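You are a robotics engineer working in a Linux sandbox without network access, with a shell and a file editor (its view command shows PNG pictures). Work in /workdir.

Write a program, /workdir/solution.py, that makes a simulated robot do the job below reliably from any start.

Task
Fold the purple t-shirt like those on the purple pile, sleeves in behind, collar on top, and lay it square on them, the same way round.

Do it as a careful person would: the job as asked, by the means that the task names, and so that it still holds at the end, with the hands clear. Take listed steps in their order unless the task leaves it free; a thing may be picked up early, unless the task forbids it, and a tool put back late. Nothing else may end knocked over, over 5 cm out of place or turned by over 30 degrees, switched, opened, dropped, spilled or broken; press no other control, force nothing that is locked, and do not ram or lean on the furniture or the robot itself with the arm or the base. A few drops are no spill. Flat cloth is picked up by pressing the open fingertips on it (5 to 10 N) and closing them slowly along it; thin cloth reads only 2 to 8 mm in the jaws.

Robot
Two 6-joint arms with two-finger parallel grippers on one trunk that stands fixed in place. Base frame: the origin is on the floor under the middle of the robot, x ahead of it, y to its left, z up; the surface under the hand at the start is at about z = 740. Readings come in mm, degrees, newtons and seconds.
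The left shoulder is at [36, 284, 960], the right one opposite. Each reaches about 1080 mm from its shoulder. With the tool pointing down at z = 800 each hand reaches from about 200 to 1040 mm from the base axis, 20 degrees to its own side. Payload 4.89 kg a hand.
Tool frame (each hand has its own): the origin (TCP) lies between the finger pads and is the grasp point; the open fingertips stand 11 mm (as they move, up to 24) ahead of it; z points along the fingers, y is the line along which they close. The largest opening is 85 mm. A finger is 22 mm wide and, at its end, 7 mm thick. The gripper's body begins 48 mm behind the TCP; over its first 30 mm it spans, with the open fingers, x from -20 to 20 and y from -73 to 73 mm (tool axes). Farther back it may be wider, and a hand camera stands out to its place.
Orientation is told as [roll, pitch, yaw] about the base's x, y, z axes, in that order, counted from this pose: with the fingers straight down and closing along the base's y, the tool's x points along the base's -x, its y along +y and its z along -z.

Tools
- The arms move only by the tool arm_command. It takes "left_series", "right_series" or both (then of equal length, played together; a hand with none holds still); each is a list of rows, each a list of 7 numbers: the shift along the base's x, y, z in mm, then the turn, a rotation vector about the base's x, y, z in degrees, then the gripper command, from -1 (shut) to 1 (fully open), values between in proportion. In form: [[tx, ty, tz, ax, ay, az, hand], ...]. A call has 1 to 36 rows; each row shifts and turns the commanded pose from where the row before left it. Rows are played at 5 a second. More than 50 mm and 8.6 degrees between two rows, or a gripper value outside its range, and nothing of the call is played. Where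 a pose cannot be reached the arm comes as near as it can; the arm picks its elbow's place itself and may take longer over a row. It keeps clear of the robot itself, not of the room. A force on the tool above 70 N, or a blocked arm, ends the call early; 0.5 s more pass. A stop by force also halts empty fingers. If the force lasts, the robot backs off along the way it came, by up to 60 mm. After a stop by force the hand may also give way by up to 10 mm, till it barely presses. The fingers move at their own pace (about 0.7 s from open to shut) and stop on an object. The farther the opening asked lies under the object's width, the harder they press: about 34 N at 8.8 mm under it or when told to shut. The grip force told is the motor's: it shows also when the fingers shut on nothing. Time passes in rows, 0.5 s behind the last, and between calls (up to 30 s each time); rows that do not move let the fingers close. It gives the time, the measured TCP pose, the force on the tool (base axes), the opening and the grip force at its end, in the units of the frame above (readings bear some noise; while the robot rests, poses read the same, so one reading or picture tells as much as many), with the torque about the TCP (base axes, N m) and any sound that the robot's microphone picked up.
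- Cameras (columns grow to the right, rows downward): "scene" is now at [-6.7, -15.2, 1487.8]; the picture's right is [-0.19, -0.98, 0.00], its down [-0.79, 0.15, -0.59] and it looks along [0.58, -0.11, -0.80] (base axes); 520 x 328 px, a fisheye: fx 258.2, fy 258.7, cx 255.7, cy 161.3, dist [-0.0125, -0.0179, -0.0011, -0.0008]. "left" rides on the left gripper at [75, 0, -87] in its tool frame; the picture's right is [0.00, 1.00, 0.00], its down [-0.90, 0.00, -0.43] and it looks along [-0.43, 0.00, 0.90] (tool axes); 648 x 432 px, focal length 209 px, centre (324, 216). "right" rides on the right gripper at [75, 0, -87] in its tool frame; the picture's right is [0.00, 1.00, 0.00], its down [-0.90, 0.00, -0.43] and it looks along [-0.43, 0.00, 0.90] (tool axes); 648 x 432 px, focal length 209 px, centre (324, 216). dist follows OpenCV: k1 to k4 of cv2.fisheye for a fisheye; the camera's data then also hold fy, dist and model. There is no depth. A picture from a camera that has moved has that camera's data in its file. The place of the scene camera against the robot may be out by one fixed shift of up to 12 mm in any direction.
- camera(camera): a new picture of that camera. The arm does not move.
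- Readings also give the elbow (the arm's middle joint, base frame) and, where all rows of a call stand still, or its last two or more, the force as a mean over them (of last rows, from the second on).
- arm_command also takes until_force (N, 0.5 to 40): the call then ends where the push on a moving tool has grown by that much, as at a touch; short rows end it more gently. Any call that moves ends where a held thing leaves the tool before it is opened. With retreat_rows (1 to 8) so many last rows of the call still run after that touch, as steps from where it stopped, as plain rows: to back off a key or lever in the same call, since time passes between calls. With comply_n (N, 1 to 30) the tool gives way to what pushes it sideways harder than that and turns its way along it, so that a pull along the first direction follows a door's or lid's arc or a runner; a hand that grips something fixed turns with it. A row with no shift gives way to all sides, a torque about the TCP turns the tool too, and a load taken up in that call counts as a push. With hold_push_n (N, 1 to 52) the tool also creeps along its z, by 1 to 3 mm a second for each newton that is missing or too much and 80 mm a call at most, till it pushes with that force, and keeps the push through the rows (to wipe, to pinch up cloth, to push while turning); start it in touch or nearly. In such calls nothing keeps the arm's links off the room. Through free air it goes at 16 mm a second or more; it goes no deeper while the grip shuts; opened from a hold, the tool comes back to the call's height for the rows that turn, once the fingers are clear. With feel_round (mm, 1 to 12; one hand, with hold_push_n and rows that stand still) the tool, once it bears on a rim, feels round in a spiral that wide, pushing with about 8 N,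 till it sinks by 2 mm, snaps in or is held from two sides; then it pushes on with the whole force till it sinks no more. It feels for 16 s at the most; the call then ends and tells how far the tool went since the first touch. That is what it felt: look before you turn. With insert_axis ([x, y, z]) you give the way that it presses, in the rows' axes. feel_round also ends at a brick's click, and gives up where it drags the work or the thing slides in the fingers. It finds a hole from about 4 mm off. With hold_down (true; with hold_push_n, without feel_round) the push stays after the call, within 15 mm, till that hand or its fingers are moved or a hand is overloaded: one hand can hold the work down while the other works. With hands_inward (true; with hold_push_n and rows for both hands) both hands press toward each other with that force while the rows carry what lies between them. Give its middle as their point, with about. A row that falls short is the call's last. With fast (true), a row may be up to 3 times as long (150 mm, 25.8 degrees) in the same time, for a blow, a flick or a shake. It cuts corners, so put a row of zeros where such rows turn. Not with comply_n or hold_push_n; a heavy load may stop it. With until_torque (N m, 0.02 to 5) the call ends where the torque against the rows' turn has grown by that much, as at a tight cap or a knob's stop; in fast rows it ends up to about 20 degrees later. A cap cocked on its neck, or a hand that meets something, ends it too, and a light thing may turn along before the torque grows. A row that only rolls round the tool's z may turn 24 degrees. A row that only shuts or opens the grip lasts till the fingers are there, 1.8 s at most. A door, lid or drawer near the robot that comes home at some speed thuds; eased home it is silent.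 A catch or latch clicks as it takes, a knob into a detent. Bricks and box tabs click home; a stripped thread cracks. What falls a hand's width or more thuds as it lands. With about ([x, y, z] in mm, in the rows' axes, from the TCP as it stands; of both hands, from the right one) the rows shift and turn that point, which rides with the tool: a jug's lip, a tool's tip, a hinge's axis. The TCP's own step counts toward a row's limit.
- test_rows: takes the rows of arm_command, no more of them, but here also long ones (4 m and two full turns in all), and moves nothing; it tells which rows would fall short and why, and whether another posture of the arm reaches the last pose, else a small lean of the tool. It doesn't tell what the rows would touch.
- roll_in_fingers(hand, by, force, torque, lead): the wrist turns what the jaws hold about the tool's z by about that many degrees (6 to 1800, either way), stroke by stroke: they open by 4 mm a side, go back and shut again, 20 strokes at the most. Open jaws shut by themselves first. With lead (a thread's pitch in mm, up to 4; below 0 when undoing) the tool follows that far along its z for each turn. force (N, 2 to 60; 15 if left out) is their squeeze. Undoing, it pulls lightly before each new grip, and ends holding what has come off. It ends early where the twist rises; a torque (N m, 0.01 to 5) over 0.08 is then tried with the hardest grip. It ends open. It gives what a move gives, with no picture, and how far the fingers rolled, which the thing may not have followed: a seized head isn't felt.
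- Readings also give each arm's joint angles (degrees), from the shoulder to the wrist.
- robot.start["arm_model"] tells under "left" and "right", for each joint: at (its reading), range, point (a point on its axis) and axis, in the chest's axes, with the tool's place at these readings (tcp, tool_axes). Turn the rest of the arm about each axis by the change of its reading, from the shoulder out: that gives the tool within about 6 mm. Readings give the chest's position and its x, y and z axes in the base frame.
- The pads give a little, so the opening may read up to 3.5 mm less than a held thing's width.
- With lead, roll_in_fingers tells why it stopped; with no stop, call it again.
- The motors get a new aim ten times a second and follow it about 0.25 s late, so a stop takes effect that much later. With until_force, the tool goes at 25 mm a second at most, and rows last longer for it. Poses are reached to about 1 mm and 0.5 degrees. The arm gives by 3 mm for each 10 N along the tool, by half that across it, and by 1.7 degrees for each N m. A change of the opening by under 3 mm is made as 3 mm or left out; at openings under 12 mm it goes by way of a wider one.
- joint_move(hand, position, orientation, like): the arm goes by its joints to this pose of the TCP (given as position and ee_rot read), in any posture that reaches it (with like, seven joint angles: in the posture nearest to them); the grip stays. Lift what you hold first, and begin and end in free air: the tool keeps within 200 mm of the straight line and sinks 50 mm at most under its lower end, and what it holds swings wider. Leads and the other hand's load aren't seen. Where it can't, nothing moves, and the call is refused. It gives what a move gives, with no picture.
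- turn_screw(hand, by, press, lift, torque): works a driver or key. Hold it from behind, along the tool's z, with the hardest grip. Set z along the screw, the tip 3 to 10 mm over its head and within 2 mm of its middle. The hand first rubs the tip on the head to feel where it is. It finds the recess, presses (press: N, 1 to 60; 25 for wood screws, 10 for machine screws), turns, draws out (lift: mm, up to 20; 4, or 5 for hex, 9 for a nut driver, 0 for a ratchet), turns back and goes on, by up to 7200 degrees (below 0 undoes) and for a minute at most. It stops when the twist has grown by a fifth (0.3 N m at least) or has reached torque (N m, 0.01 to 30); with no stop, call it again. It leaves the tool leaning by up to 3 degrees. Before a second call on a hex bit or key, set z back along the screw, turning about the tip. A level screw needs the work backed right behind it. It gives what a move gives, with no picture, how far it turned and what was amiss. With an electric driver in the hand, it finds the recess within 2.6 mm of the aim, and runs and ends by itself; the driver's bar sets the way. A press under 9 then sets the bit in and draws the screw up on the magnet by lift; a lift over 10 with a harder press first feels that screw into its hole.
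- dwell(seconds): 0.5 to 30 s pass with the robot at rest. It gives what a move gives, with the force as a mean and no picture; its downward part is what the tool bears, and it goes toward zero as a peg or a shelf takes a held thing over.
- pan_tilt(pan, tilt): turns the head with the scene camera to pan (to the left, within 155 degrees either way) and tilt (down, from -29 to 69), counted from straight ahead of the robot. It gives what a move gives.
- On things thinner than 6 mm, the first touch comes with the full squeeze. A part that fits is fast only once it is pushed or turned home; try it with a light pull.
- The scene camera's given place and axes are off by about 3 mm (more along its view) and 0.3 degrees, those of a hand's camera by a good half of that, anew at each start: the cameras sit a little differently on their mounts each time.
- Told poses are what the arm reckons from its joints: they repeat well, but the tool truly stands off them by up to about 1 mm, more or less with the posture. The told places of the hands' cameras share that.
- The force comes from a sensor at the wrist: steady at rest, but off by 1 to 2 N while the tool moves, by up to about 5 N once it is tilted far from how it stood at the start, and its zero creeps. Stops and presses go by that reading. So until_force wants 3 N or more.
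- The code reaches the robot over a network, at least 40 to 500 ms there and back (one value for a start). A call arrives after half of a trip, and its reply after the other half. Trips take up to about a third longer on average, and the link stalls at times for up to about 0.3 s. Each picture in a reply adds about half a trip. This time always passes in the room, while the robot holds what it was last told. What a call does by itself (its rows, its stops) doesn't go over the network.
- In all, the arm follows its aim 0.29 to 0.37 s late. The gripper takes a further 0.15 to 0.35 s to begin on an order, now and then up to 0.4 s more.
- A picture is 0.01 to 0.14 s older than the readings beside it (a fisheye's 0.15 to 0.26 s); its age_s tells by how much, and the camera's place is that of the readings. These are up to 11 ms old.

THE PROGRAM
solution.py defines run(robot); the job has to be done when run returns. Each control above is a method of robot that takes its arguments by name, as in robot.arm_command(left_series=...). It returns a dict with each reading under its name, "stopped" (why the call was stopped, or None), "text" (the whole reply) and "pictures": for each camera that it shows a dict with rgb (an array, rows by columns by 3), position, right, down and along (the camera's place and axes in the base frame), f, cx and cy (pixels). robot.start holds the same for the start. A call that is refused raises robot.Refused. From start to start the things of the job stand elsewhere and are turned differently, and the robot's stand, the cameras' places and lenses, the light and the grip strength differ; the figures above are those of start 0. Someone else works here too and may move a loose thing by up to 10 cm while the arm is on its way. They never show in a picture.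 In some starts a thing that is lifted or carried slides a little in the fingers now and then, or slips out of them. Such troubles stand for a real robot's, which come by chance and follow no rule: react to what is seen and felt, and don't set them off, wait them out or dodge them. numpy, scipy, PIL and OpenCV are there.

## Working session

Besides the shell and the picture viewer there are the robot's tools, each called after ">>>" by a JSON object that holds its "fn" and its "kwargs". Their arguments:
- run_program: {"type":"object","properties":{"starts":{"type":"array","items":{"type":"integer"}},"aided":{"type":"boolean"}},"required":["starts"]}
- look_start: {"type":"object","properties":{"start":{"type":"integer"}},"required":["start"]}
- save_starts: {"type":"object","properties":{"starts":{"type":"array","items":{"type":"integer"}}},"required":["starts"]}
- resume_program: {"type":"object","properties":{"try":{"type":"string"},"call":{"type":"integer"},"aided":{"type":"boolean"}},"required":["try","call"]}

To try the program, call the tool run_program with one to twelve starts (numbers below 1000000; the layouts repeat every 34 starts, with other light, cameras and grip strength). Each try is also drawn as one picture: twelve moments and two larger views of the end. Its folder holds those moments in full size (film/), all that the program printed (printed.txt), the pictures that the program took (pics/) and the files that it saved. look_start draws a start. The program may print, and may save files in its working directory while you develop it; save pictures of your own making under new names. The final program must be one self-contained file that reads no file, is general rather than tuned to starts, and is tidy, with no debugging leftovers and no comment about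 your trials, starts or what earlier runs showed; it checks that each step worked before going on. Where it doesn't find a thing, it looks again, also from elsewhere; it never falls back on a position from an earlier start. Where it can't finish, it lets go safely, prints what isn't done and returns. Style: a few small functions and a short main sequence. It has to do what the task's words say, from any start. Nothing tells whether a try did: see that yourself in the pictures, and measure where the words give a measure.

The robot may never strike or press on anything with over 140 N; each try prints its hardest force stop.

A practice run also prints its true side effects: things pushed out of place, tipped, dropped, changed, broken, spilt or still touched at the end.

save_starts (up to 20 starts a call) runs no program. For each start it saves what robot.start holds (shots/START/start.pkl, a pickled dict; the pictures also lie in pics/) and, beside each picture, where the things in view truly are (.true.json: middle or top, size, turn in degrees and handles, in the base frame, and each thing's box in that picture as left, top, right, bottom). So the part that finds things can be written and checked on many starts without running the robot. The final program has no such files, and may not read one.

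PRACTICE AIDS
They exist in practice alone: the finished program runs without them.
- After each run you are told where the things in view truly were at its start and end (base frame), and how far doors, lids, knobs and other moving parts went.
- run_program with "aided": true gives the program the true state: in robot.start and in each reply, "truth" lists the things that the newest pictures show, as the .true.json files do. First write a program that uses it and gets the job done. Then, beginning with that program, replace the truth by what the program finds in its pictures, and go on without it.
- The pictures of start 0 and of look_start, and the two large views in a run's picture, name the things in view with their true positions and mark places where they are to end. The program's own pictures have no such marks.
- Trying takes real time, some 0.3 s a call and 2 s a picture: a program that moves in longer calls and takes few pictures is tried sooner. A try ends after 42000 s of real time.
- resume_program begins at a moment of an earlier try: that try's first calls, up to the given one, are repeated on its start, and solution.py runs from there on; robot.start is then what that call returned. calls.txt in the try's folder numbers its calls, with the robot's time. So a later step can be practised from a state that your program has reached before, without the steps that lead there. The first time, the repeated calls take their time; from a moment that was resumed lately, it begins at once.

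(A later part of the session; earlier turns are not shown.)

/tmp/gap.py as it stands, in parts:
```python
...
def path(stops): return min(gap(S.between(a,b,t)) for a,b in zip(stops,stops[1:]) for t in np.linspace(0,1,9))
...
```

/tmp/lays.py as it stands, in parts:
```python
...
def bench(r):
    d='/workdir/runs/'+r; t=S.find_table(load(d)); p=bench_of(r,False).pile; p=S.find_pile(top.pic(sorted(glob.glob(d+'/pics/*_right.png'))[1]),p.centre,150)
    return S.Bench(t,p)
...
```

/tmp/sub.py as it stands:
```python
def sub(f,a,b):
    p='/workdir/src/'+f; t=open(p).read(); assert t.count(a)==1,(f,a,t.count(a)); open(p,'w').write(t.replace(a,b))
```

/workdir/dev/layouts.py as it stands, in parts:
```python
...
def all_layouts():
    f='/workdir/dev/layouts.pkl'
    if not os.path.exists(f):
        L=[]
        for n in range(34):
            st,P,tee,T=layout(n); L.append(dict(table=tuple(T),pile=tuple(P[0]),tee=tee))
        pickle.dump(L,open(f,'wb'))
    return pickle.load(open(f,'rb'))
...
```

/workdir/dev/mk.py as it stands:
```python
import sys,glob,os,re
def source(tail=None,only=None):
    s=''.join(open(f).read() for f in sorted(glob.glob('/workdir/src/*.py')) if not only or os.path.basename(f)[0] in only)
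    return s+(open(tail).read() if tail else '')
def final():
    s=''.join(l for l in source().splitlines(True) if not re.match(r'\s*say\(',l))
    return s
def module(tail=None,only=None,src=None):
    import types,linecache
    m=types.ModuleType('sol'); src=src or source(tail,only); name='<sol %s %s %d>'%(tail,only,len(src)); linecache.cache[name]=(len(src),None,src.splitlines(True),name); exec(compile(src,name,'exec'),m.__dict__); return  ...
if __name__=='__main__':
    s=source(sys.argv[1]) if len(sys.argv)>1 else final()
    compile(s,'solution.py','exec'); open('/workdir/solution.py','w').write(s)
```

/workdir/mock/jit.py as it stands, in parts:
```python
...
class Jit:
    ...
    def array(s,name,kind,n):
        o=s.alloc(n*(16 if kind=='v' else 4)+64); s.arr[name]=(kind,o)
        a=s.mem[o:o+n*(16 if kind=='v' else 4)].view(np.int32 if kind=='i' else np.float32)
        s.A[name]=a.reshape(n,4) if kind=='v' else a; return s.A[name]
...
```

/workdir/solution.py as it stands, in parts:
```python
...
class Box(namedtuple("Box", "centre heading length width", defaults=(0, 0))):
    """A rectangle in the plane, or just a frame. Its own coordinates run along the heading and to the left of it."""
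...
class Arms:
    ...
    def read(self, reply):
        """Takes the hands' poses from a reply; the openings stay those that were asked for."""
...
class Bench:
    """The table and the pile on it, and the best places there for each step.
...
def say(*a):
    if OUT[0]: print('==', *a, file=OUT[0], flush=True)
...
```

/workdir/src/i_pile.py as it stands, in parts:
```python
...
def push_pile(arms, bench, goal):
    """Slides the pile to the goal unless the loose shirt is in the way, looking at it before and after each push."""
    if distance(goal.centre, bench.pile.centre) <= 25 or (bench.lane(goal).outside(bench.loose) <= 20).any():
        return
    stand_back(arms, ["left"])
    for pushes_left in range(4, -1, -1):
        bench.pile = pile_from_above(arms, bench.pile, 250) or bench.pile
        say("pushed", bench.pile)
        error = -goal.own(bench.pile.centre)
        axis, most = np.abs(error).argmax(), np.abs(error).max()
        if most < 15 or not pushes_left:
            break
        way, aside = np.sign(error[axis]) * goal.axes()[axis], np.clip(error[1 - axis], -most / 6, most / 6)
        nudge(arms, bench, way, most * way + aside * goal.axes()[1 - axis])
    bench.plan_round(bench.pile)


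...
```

View /tmp/m.png

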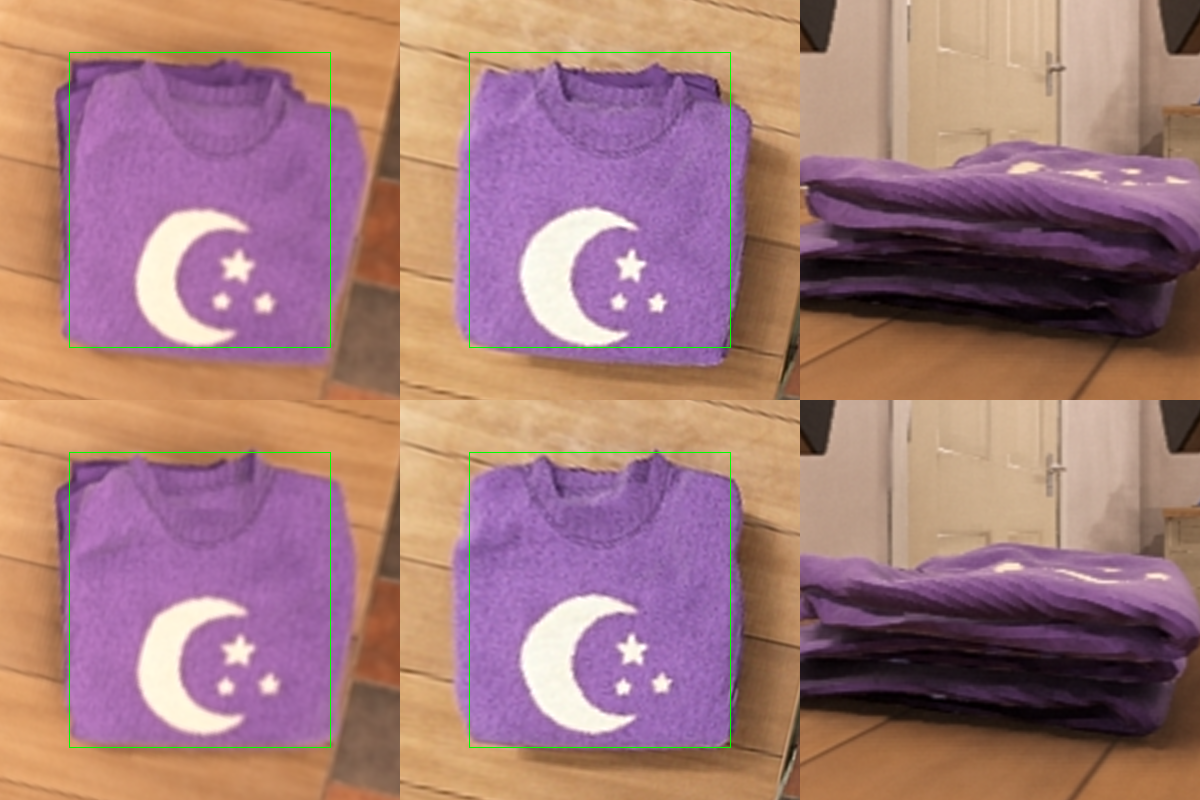

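```bash
cd /workdir; python3 - <<'E'
import sys; sys.path.insert(0,'/tmp')
from sub import sub
sub('i_pile.py','if most < 15 or not pushes_left:','if most < (24 if bench.laden else 15) or not pushes_left:')
E
python3 dev/mk.py; awk 'length>120' solution.py; (timeout 560 python3 /tmp/smoke.py > /tmp/smoke.out 2>&1 &) ; python3 - <<'E'
import glob,re,numpy as np
for f in sorted(glob.glob('/workdir/runs/02[1-4]_*/log.txt')):
    L=open(f).read().split('\n')
    for i,l in enumerate(L):
        if l.startswith('== op4 reads'):
            r=eval(l[13:]); out=''
            for m in L[i+1:i+60]:
                if m.startswith('== op4 reads'): break
                if m.startswith('     T'):
                    pts=np.array([list(map(float,p.split())) for p in m[7:m.index('{')].replace('N','|').split('|')]); t=eval(m[m.index('{'):])
                    out='hem-neck %3.0f %3.0f top %.0f'%(*np.linalg.norm(pts[:2,:2]-pts[4,:2],axis=1),t['top_z']-pts[:,2].min())
                if m.startswith(('== END','== trial','== TROUBLE')): out+=' '+m[:60]; break
            if min(r)<8.5: print(f[14:26],r,out)
E
sed -n '/^def take_apart/,/^def [a-z]*_*[a-z]*(/p' src/g_spread.py
```

```text
021_start205 [10.9, 7.0] hem-neck  15 115 top 32 == END []
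022_start242 [8.5, 7.0] hem-neck  48  91 top 35 == END []
022_start248 [10.4, 6.4] hem-neck  56  99 top 37 == END []
023_start250 [12.8, 8.4] hem-neck  26  87 top 38
023_start252 [13.3, 7.8] hem-neck  18  94 top 39 == END []
023_start256 [6.4, 10.0] hem-neck  50  43 top 41
023_start261 [6.4, 8.3] hem-neck 146  44 top 66 == TROUBLE the shirt is not folded square
024_start272 [6.6, 9.1] hem-neck  80  59 top 27 == END []
024_start298 [10.9, 8.0] hem-neck  35  90 top 35 == END []
024_start298 [11.2, 8.3] hem-neck  36 100 top 36 == END []
024_start301 [6.5, 8.4] hem-neck 100  38 top 32 == END ['a part sticks out']
024_start302 [8.1, 9.3] hem-neck  39 103 top 39 == END []
024_start338 [8.4, 8.9] hem-neck  47  97 top 40 == END []
def take_apart(arms, bench, box, level):
    """Takes a folded shirt at that level up by its upper half alone and lays it out; gives where it then lies."""
    openings = dict.fromkeys(HANDS, 28)
    for lengthwise in (70, 50, 70, 35, 0):
        grips = {hand: Grip(box.place((lengthwise, SIDE[hand] * CORNER)), box.axes()[0], openings[hand])
                 for hand in HANDS}
        caught = try_pinch(arms, grips, level + 20, 6, -box.heading)
        say("apart reads", list(caught.values()), list(openings.values()))
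        if not lengthwise or all(NO_CLOTH < mm < UPPER_HALF for mm in caught.values()):
            break
        release(arms)
        openings = {hand: max(openings[hand] + 9 * (mm <= NO_CLOTH) - 5 * (mm >= UPPER_HALF), 16)
                    for hand, mm in caught.items()}
    width = hang_up(arms, bench, BY_SHOULDERS.depth + 50, level + 400, 2 * CORNER + 15)
    return lay_out(arms, bench, BY_SHOULDERS, width)


def draw_near(arms, bench, sight):
```

```bash
cd /workdir; for i in $(seq 100); do pgrep -f smoke.py >/dev/null || break; sleep 5; done; cut -c1-220 /tmp/smoke.out | tail -25; cat /tmp/smoke.py | head -30; diff dev/sol_033.py solution.py; python3 - <<'E'
import sys,time;sys.path[:0]=['/workdir/dev','/workdir/mock','/workdir']
from layouts import all_layouts
import solution as S
for n in (16,19,20,23,12,7):
    l=all_layouts()[n]; t=time.process_time(); b=S.Bench(S.Box(*l['table']),S.Box(l['pile'][0],l['pile'][1],215,200)); print(n,'%.1f s'%(time.process_time()-t),'park',bool(b.park))
E
```

```text
Trying again at 95 s: the shirt lies on the pile, but its print is not on top and it is bunched up
False
Trying again at 95 s: x
[ 754.89014 -273.84616]
0 95.2199999999982 [(63.6, 'pulling hard right 7'), (78.9, 'hands collide -17'), (83.9, 'hands collide -17')]
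the shirt is not folded square
Trying again at 98 s: the shirt lies on the pile, but its print is not on top and it is bunched up
False
Trying again at 98 s: x
[579.50368178 202.05981008]
2 128.37999999999187 [(44.2, 'hands collide -0'), (54.4, 'hands collide -0'), (82.9, 'hands collide -17'), (87.9, 'hands collide -17'), (109.1, 'missed pinch left')]
import sys;sys.path.insert(0,'/workdir/mock')
from full import *
def go(n):
    src=mk.final().replace('raise Trouble(','print(').replace('raise Missed(','print(')
    S=mk.module(src=src)
    W=World(n,1); B=S.Bench(W.table,W.pile)
    _,F=B.best([170],lambda h,at:10*B.cover(at,(-230,230),(-250,250))+S.strain('left',at(0,0),900)+S.strain('right',at(0,0),1000)); W.c.flat(F.centre,170,1); W.c.run(.3)
    W.begin(); arms=S.Arms(W); b=S.survey(arms); s=S.look(arms,b,S.fetch(arms,b))
    line=S.fold_line(b,s,s.fit(),1,0); p=S.fold_first_side(arms,b,*line)
    try: print(S.finish_and_stack(arms,b,p,line[0]))
    except S.GiveUp as e: print(e)
    S.report(arms,S.Trouble('x')); print(S.fetch(arms,b))
    print(n,W.t,W.notes)
pmap(go,[(0,),(2,)])
612a613
> PACKET_SLANT = 25.0                 # jaws that slant by so much there arch the collar, so that it does not droop
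628a630,635
> def overreach(hand, spots, ways):
>     """The cost of jaws that are to close along those ways, which they cannot do lengthwise of an outstretched arm."""
>     beyond = np.clip((distance(spots, BASE[hand]) - UPRIGHT_REACH + 30) / 10, 0, 4.5)
>     return beyond * np.sum(unit(spots - BASE[hand]) * ways, -1) ** 2
> 
> 
750,751c757,761
<         return (corners(440) + corners(425 + slide, 75) + 2 * corners(25 + slide, 0, 990) + slide / 200
<                 + self.cover(at, (slide, slide + 255), (-FOLD_LINE, FOLD_LINE), self.lane(self.dock)))
---
>         taking = sum(overreach(hand, at(43 + slide, -side * CORNER), at(*along(side * PACKET_SLANT)) - at(0, 0))
>                      for hand, side in SIDE.items())
>         brushing = np.maximum(CORNER - self.pile.outside(at(380 + slide, 0)), 0) / 100
>         return (corners(440) + corners(425 + slide, 75) + 2 * corners(25 + slide, 0, 990) + taking + brushing
>                 + slide / 200 + self.cover(at, (slide, slide + 255), (-110, 110), self.lane(self.dock)))
765c775
<             in_half = np.min([self.halving(at, slide) for slide in SLIDES[::2]], 0)
---
>             in_half = np.min([self.halving(at, slide) for slide in SLIDES], 0)
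1281,1282c1291,1292
< PACKET_SLANT = 25.0     # jaws that slant by so much arch the collar between them, so that it does not droop
< # How the packet is laid: how far short of their goal and how high the hands are, in lengths of it, and their lean.
---
> # How the packet is lifted and laid: how far towards its fold and how high the hands are, in its lengths; their lean.
> LIFTING = ((0.15, 0.6), (0.7, 1.05), (0.85, 1.5))
1311c1321
<         if most < 15 or not pushes_left:
---
>         if most < (24 if bench.laden else 15) or not pushes_left:
1330,1334c1340,1347
< def over_packet(packet, held, part, rise, level=0.0):
<     """The hands' spots and heights, that part of the way to the fold and so many lengths of the packet up."""
<     own = np.array([held[hand] for hand in HANDS])
<     lengths = packet.length / 2 + own[:, 0]
<     return dict(zip(HANDS, packet.place(own - np.outer(lengths, (part, 0))))), level + rise * lengths
---
> def over_packet(arms, packet, held, part, rise, lean=0.0, level=0.0, turn=0.0):
>     """A stop with the hands that part of the way to the fold and so many lengths of the packet up."""
>     stop = {}
>     for hand, (point, tilt) in held.items():
>         length = packet.length / 2 + point[0]
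>         stop |= arms.to({hand: packet.place(point - (part * length, 0))}, level + rise * length, turn,
>                         (tilt - (lean, 0)) @ packet.axes())
>     return stop
1338,1339c1351,1352
<     """Lifts the packet by all the layers at its two upper corners; gives the points of it that are held."""
<     grips, held = {}, {}
---
>     """Lifts the packet by all the layers at its two upper corners; gives each hand's point of it and its tilt."""
>     grips, points, held = {}, {}, {}
1344c1357
<         held[hand] = corner + bite(opening) * inward
---
>         points[hand] = corner + bite(opening) * inward
1346,1349c1359,1363
<     for hand in HANDS:  # jaws that reach no other way than crosswise hold the packet shorter
<         held[hand][0] -= 24 * max(0.9 - abs(along(arms.pose[hand].yaw + 90) @ packet.axes()[0]), 0)
<     lifting = ((0.15, 0.6), (0.7, 1.05), (0.85, 1.5))
<     carry(arms, *(arms.to(*over_packet(packet, held, part, rise)) for part, rise in lifting), step=30)
---
>     for hand, grip in grips.items():  # an outstretched hand may lean, and close crosswise, which draws the side in
>         pose = arms.pose[hand]
>         drawn_in = 18 * max(abs(along(pose.yaw) @ packet.axes()[0]) - 0.45, 0) * SIDE[hand]
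>         held[hand] = points[hand] - (0, drawn_in), packet.axes() @ (pose.lean - grip.dip * grip.inward)
>     carry(arms, *(over_packet(arms, packet, held, *stage) for stage in LIFTING), step=30)
1356,1357c1370,1371
<     stops = [arms.to(*over_packet(goal, held, part, rise, PILE_HEIGHT + 16), wrap(goal.heading - packet.heading),
<                      -lean * goal.axes()[0]) for part, rise, lean in LAYING]
---
>     turn = wrap(goal.heading - packet.heading)
>     stops = [over_packet(arms, goal, held, *stage, PILE_HEIGHT + 16, turn) for stage in LAYING]
16 28.0 s park False
19 26.6 s park False
20 8.3 s park False
23 18.3 s park True
12 8.7 s park False
7 9.0 s park False
```

```bash
cd /workdir; python3 dev/mk.py; cp solution.py dev/sol_036.py; rm -rf src_036; cp -r src src_036; grep -c "say(" solution.py
```

```text
0
```

>>> {"fn": "run_program", "kwargs": {"starts": [424,425,426,427,428,429,430,431,432,433,434,435]}}

```text
start 424: the program ran to its end; ended at 1516 s after 771 calls; force stops 0; side effects: none; picture: runs/036_start424/film.png
truly, at the start (base frame, mm): purple t-shirt middle [602.0, 261.0, 766.0], its own corners (two of the hem, then the upper outer ends) [[536.0, 337.0, 742.0], [605.0, 186.0, 742.0], [629.0, 199.0, 756.0], [607.0, 339.0, 741.0]], the middle of its top edge [680.0, 164.0, 748.0], 20% lying open; folded purple t-shirt middle [632.0, -68.0, 771.0], turned -94.0 degrees; folded purple t-shirt middle [642.0, -68.0, 750.0], turned -96.0 degrees
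truly, at the end (base frame, mm): purple t-shirt middle [516.0, -58.0, 791.0], its own corners (two of the hem, then the upper outer ends) [[563.0, -48.0, 805.0], [553.0, -173.0, 812.0], [521.0, -51.0, 806.0], [488.0, -81.0, 789.0]], the middle of its top edge [577.0, -86.0, 783.0], 16% lying open
Trying again at 303 s: the cloth slipped, or a hand was stopped
Trying again at 601 s: the cloth slipped, or a hand was stopped
Trying again at 650 s: the cloth slipped
Trying again at 701 s: the cloth slipped
Trying again at 753 s: the cloth slipped
Trying again at 802 s: the cloth slipped
Trying again at 851 s: the cloth slipped
Trying again at 901 s: the cloth slipped
Trying again at 954 s: the cloth slipped
Trying again at 1002 s: the cloth slipped
Trying again at 1052 s: the cloth slipped
Trying again at 1103 s: the cloth slipped
Trying again at 1156 s: the cloth slipped
Trying again at 1208 s: the cloth slipped
Trying again at 1257 s: the cloth slipped
Trying again at 1306 s: the cloth slipped
Trying again at 1357 s: the cloth slipped
Trying again at 1408 s: the cloth slipped
Trying again at 1459 s: the cloth slipped
Trying again at 1509 s: the cloth slipped
Not done: the shirt could not be folded

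start 425: the program ran to its end; ended at 270 s after 103 calls; force stops 0; side effects: none; picture: runs/036_start425/film.png
truly, at the start (base frame, mm): purple t-shirt middle [453.0, -41.0, 766.0], its own corners (two of the hem, then the upper outer ends) [[391.0, 38.0, 742.0], [452.0, -117.0, 742.0], [477.0, -105.0, 756.0], [463.0, 36.0, 741.0]], the middle of its top edge [526.0, -143.0, 748.0], 20% lying open; folded purple t-shirt middle [546.0, -356.0, 771.0], turned -86.0 degrees; folded purple t-shirt middle [557.0, -348.0, 750.0], turned -88.0 degrees
truly, at the end (base frame, mm): purple t-shirt middle [546.0, -356.0, 793.0], its own corners (two of the hem, then the upper outer ends) [[648.0, -295.0, 789.0], [625.0, -393.0, 791.0], [590.0, -319.0, 792.0], [551.0, -388.0, 789.0]], the middle of its top edge [652.0, -345.0, 783.0], 27% lying open; folded purple t-shirt middle [546.0, -356.0, 771.0], turned -86.0 degrees

start 426: the program ran to its end; ended at 551 s after 202 calls; force stops 0; side effects: none; picture: runs/036_start426/film.png
truly, at the start (base frame, mm): purple t-shirt middle [588.0, 13.0, 766.0], its own corners (two of the hem, then the upper outer ends) [[498.0, 58.0, 742.0], [619.0, -56.0, 742.0], [637.0, -34.0, 756.0], [563.0, 87.0, 741.0]], the middle of its top edge [697.0, -47.0, 748.0], 20% lying open; folded purple t-shirt middle [593.0, -311.0, 771.0], turned -89.0 degrees; folded purple t-shirt middle [602.0, -306.0, 750.0], turned -91.0 degrees
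truly, at the end (base frame, mm): purple t-shirt middle [586.0, -314.0, 793.0], its own corners (two of the hem, then the upper outer ends) [[662.0, -252.0, 794.0], [670.0, -417.0, 782.0], [586.0, -318.0, 786.0], [617.0, -322.0, 800.0]], the middle of its top edge [699.0, -333.0, 783.0], 29% lying open
Trying again at 282 s: the shirt lies on the pile, but a part sticks out

start 427: the program ran to its end; ended at 807 s after 293 calls; force stops 0; side effects: none; picture: runs/036_start427/film.png
truly, at the start (base frame, mm): purple t-shirt middle [514.0, 270.0, 766.0], its own corners (two of the hem, then the upper outer ends) [[435.0, 333.0, 742.0], [530.0, 196.0, 742.0], [552.0, 213.0, 756.0], [506.0, 348.0, 741.0]], the middle of its top edge [608.0, 188.0, 748.0], 20% lying open; folded purple t-shirt middle [469.0, -7.0, 771.0], turned -96.0 degrees; folded purple t-shirt middle [478.0, -10.0, 750.0], turned -99.0 degrees
truly, at the end (base frame, mm): purple t-shirt middle [462.0, -2.0, 795.0], its own corners (two of the hem, then the upper outer ends) [[557.0, 26.0, 790.0], [545.0, -66.0, 788.0], [506.0, 21.0, 803.0], [465.0, -16.0, 786.0]], the middle of its top edge [557.0, -19.0, 783.0], 27% lying open
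Trying again at 83 s: a pinch missed the cloth
Trying again at 282 s: the cloth slipped, or a hand was stopped
Trying again at 599 s: the shirt lies on the pile, but its collar is out of place

start 428: the program ran to its end; ended at 225 s after 91 calls; force stops 0; side effects: none; picture: runs/036_start428/film.png
truly, at the start (base frame, mm): purple t-shirt middle [612.0, 61.0, 766.0], its own corners (two of the hem, then the upper outer ends) [[515.0, 90.0, 742.0], [654.0, -2.0, 742.0], [668.0, 22.0, 756.0], [575.0, 130.0, 741.0]], the middle of its top edge [729.0, 19.0, 748.0], 20% lying open; folded purple t-shirt middle [711.0, -196.0, 771.0], turned -88.0 degrees; folded purple t-shirt middle [720.0, -191.0, 750.0], turned -91.0 degrees
truly, at the end (base frame, mm): purple t-shirt middle [708.0, -193.0, 794.0], its own corners (two of the hem, then the upper outer ends) [[784.0, -135.0, 788.0], [790.0, -293.0, 786.0], [696.0, -193.0, 786.0], [766.0, -217.0, 787.0]], the middle of its top edge [824.0, -212.0, 788.0], 28% lying open

start 429: the program ran to its end; ended at 194 s after 81 calls; force stops 0; side effects: none; picture: runs/036_start429/film.png
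truly, at the start (base frame, mm): purple t-shirt middle [534.0, -12.0, 766.0], its own corners (two of the hem, then the upper outer ends) [[444.0, 33.0, 742.0], [565.0, -81.0, 742.0], [582.0, -59.0, 756.0], [510.0, 63.0, 741.0]], the middle of its top edge [643.0, -73.0, 748.0], 20% lying open; folded purple t-shirt middle [591.0, -251.0, 771.0], turned -81.0 degrees; folded purple t-shirt middle [603.0, -239.0, 750.0], turned -84.0 degrees
truly, at the end (base frame, mm): purple t-shirt middle [594.0, -259.0, 794.0], its own corners (two of the hem, then the upper outer ends) [[684.0, -203.0, 795.0], [687.0, -316.0, 792.0], [607.0, -235.0, 787.0], [622.0, -284.0, 793.0]], the middle of its top edge [700.0, -258.0, 783.0], 27% lying open

start 430: the program ran to its end; ended at 535 s after 189 calls; force stops 0; side effects: none; picture: runs/036_start430/film.png
truly, at the start (base frame, mm): purple t-shirt middle [463.0, -63.0, 766.0], its own corners (two of the hem, then the upper outer ends) [[382.0, -4.0, 742.0], [482.0, -137.0, 742.0], [502.0, -119.0, 756.0], [451.0, 14.0, 741.0]], the middle of its top edge [560.0, -142.0, 748.0], 20% lying open; folded purple t-shirt middle [449.0, -335.0, 771.0], turned -94.0 degrees; folded purple t-shirt middle [458.0, -336.0, 750.0], turned -97.0 degrees
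truly, at the end (base frame, mm): purple t-shirt middle [438.0, -336.0, 795.0], its own corners (two of the hem, then the upper outer ends) [[515.0, -289.0, 791.0], [508.0, -438.0, 783.0], [450.0, -336.0, 786.0], [470.0, -366.0, 800.0]], the middle of its top edge [546.0, -365.0, 783.0], 28% lying open; folded purple t-shirt middle [449.0, -335.0, 771.0], turned -94.0 degrees; folded purple t-shirt middle [458.0, -336.0, 750.0], turned -97.0 degrees
Trying again at 256 s: the shirt lies on the pile, but it is bunched up
Trying again at 384 s: only the upper layer of the hem was caught

start 431: the program ran to its end; ended at 658 s after 227 calls; force stops 0; side effects: none; picture: runs/036_start431/film.png
truly, at the start (base frame, mm): purple t-shirt middle [702.0, 56.0, 766.0], its own corners (two of the hem, then the upper outer ends) [[650.0, 142.0, 742.0], [690.0, -19.0, 742.0], [717.0, -11.0, 756.0], [721.0, 131.0, 741.0]], the middle of its top edge [760.0, -55.0, 748.0], 20% lying open; folded purple t-shirt middle [527.0, -161.0, 771.0], turned -142.0 degrees; folded purple t-shirt middle [531.0, -170.0, 750.0], turned -145.0 degrees
truly, at the end (base frame, mm): purple t-shirt middle [538.0, -146.0, 794.0], its own corners (two of the hem, then the upper outer ends) [[606.0, -212.0, 794.0], [523.0, -260.0, 788.0], [547.0, -148.0, 786.0], [528.0, -201.0, 796.0]], the middle of its top edge [599.0, -248.0, 782.0], 28% lying open
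Trying again at 454 s: a pinch missed the cloth

start 432: the program ran to its end; ended at 267 s after 114 calls; force stops 0; side effects: none; picture: runs/036_start432/film.png
truly, at the start (base frame, mm): purple t-shirt middle [511.0, -109.0, 766.0], its own corners (two of the hem, then the upper outer ends) [[424.0, -58.0, 742.0], [538.0, -180.0, 742.0], [556.0, -160.0, 756.0], [492.0, -33.0, 741.0]], the middle of its top edge [616.0, -177.0, 748.0], 20% lying open; folded purple t-shirt middle [534.0, -361.0, 771.0], turned -92.0 degrees; folded purple t-shirt middle [543.0, -360.0, 750.0], turned -95.0 degrees
truly, at the end (base frame, mm): purple t-shirt middle [535.0, -358.0, 792.0], its own corners (two of the hem, then the upper outer ends) [[645.0, -327.0, 790.0], [636.0, -444.0, 795.0], [545.0, -347.0, 786.0], [553.0, -391.0, 792.0]], the middle of its top edge [653.0, -369.0, 785.0], 29% lying open; folded purple t-shirt middle [534.0, -361.0, 771.0], turned -92.0 degrees

start 433: the program ran to its end; ended at 194 s after 80 calls; force stops 0; side effects: none; picture: runs/036_start433/film.png
truly, at the start (base frame, mm): purple t-shirt middle [497.0, 27.0, 766.0], its own corners (two of the hem, then the upper outer ends) [[406.0, 70.0, 742.0], [529.0, -42.0, 742.0], [546.0, -20.0, 756.0], [471.0, 101.0, 741.0]], the middle of its top edge [607.0, -32.0, 748.0], 20% lying open; folded purple t-shirt middle [368.0, -238.0, 771.0], turned -96.0 degrees; folded purple t-shirt middle [378.0, -241.0, 750.0], turned -99.0 degrees
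truly, at the end (base frame, mm): purple t-shirt middle [359.0, -243.0, 793.0], its own corners (two of the hem, then the upper outer ends) [[471.0, -206.0, 786.0], [453.0, -326.0, 789.0], [365.0, -219.0, 788.0], [357.0, -281.0, 798.0]], the middle of its top edge [476.0, -261.0, 783.0], 27% lying open

start 434: the program ran to its end; ended at 305 s after 114 calls; force stops 0; side effects: none; picture: runs/036_start434/film.png
truly, at the start (base frame, mm): purple t-shirt middle [421.0, 61.0, 766.0], its own corners (two of the hem, then the upper outer ends) [[330.0, 105.0, 742.0], [453.0, -7.0, 742.0], [470.0, 15.0, 756.0], [395.0, 135.0, 741.0]], the middle of its top edge [531.0, 3.0, 748.0], 20% lying open; folded purple t-shirt middle [447.0, -252.0, 771.0], turned -103.0 degrees; folded purple t-shirt middle [457.0, -255.0, 750.0], turned -106.0 degrees
truly, at the end (base frame, mm): purple t-shirt middle [447.0, -252.0, 792.0], its own corners (two of the hem, then the upper outer ends) [[553.0, -247.0, 793.0], [503.0, -370.0, 783.0], [468.0, -242.0, 786.0], [470.0, -290.0, 791.0]], the middle of its top edge [562.0, -294.0, 781.0], 30% lying open

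start 435: the program ran to its end; ended at 212 s after 82 calls; force stops 0; side effects: none; picture: runs/036_start435/film.png
truly, at the start (base frame, mm): purple t-shirt middle [491.0, 140.0, 766.0], its own corners (two of the hem, then the upper outer ends) [[411.0, 201.0, 742.0], [508.0, 66.0, 742.0], [530.0, 84.0, 756.0], [481.0, 217.0, 741.0]], the middle of its top edge [586.0, 59.0, 748.0], 20% lying open; folded purple t-shirt middle [573.0, -173.0, 771.0], turned -96.0 degrees; folded purple t-shirt middle [582.0, -176.0, 750.0], turned -99.0 degrees
truly, at the end (base frame, mm): purple t-shirt middle [561.0, -177.0, 792.0], its own corners (two of the hem, then the upper outer ends) [[667.0, -104.0, 792.0], [635.0, -234.0, 791.0], [617.0, -165.0, 789.0], [570.0, -183.0, 786.0]], the middle of its top edge [681.0, -181.0, 783.0], 30% lying open
```

```bash
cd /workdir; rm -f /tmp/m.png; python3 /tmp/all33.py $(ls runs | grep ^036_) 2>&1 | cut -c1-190
```

```text
425 t 264 #124 packet 227 x 204 hd 48 pile 2 on pile 223 x 218 off [-3.  2.] h 33 moon [-42.  -7.] turn 4 out 9 creases 0.074 []
426 t 279 #122 packet 227 x 225 hd 332 pile -1 on pile 232 x 236 off [-0.  5.] h 42 moon [-40.  21.] turn -4 out 19 creases 0.026 ['a part sticks out']
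426 t 545 #231 packet 233 x 222 hd 51 pile -1 on pile 224 x 238 off [-5.  0.] h 39 moon [-53.  11.] turn -7 out 15 creases 0.034 []
427 t 597 #244 packet 221 x 225 hd 59 pile -9 on pile 229 x 226 off [-9.  3.] h 39 moon [-66. -12.] turn 3 out 12 creases 0.284 ['its collar is out of place']
427 t 801 #326 packet 212 x 205 hd 57 pile -8 on pile 226 x 213 off [-7.  5.] h 41 moon [-56. -16.] turn 3 out 9 creases 0.228 []
428 t 220 #111 packet 223 x 217 hd 342 pile -0 on pile 221 x 226 off [-3.  5.] h 42 moon [-55.  12.] turn -5 out 14 creases 0.049 []
429 t 189 #99 packet 230 x 210 hd 52 pile 7 on pile 226 x 226 off [-1.  3.] h 37 moon [-34.   8.] turn 0 out 15 creases 0.006 []
430 t 253 #112 packet 225 x 228 hd 332 pile -6 on pile 224 x 236 off [-6.  0.] h 44 moon [-39.  20.] turn 0 out 16 creases 0.056 []
430 t 528 #220 packet 217 x 216 hd 42 pile -6 on pile 225 x 226 off [-6.  0.] h 42 moon [-54.  12.] turn -4 out 10 creases 0.051 []
431 t 652 #258 packet 224 x 210 hd 324 pile -54 on pile 235 x 217 off [-2.  7.] h 36 moon [-52.  24.] turn -5 out 11 creases 0.115 []
432 t 262 #137 packet 225 x 218 hd 332 pile -4 on pile 225 x 228 off [0. 6.] h 42 moon [-45.   5.] turn -2 out 16 creases 0.011 []
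433 t 188 #97 packet 231 x 199 hd 59 pile -8 on pile 227 x 231 off [-3.  2.] h 37 moon [-55.   5.] turn -3 out 16 creases 0.139 []
434 t 299 #136 packet 232 x 212 hd 345 pile -16 on pile 233 x 228 off [1. 2.] h 34 moon [-41.   5.] turn -1 out 14 creases 0.141 []
435 t 206 #97 packet 233 x 220 hd 54 pile -8 on pile 235 x 230 off [-7. -5.] h 34 moon [-53. -22.] turn 3 out 17 creases 0.018 []
```

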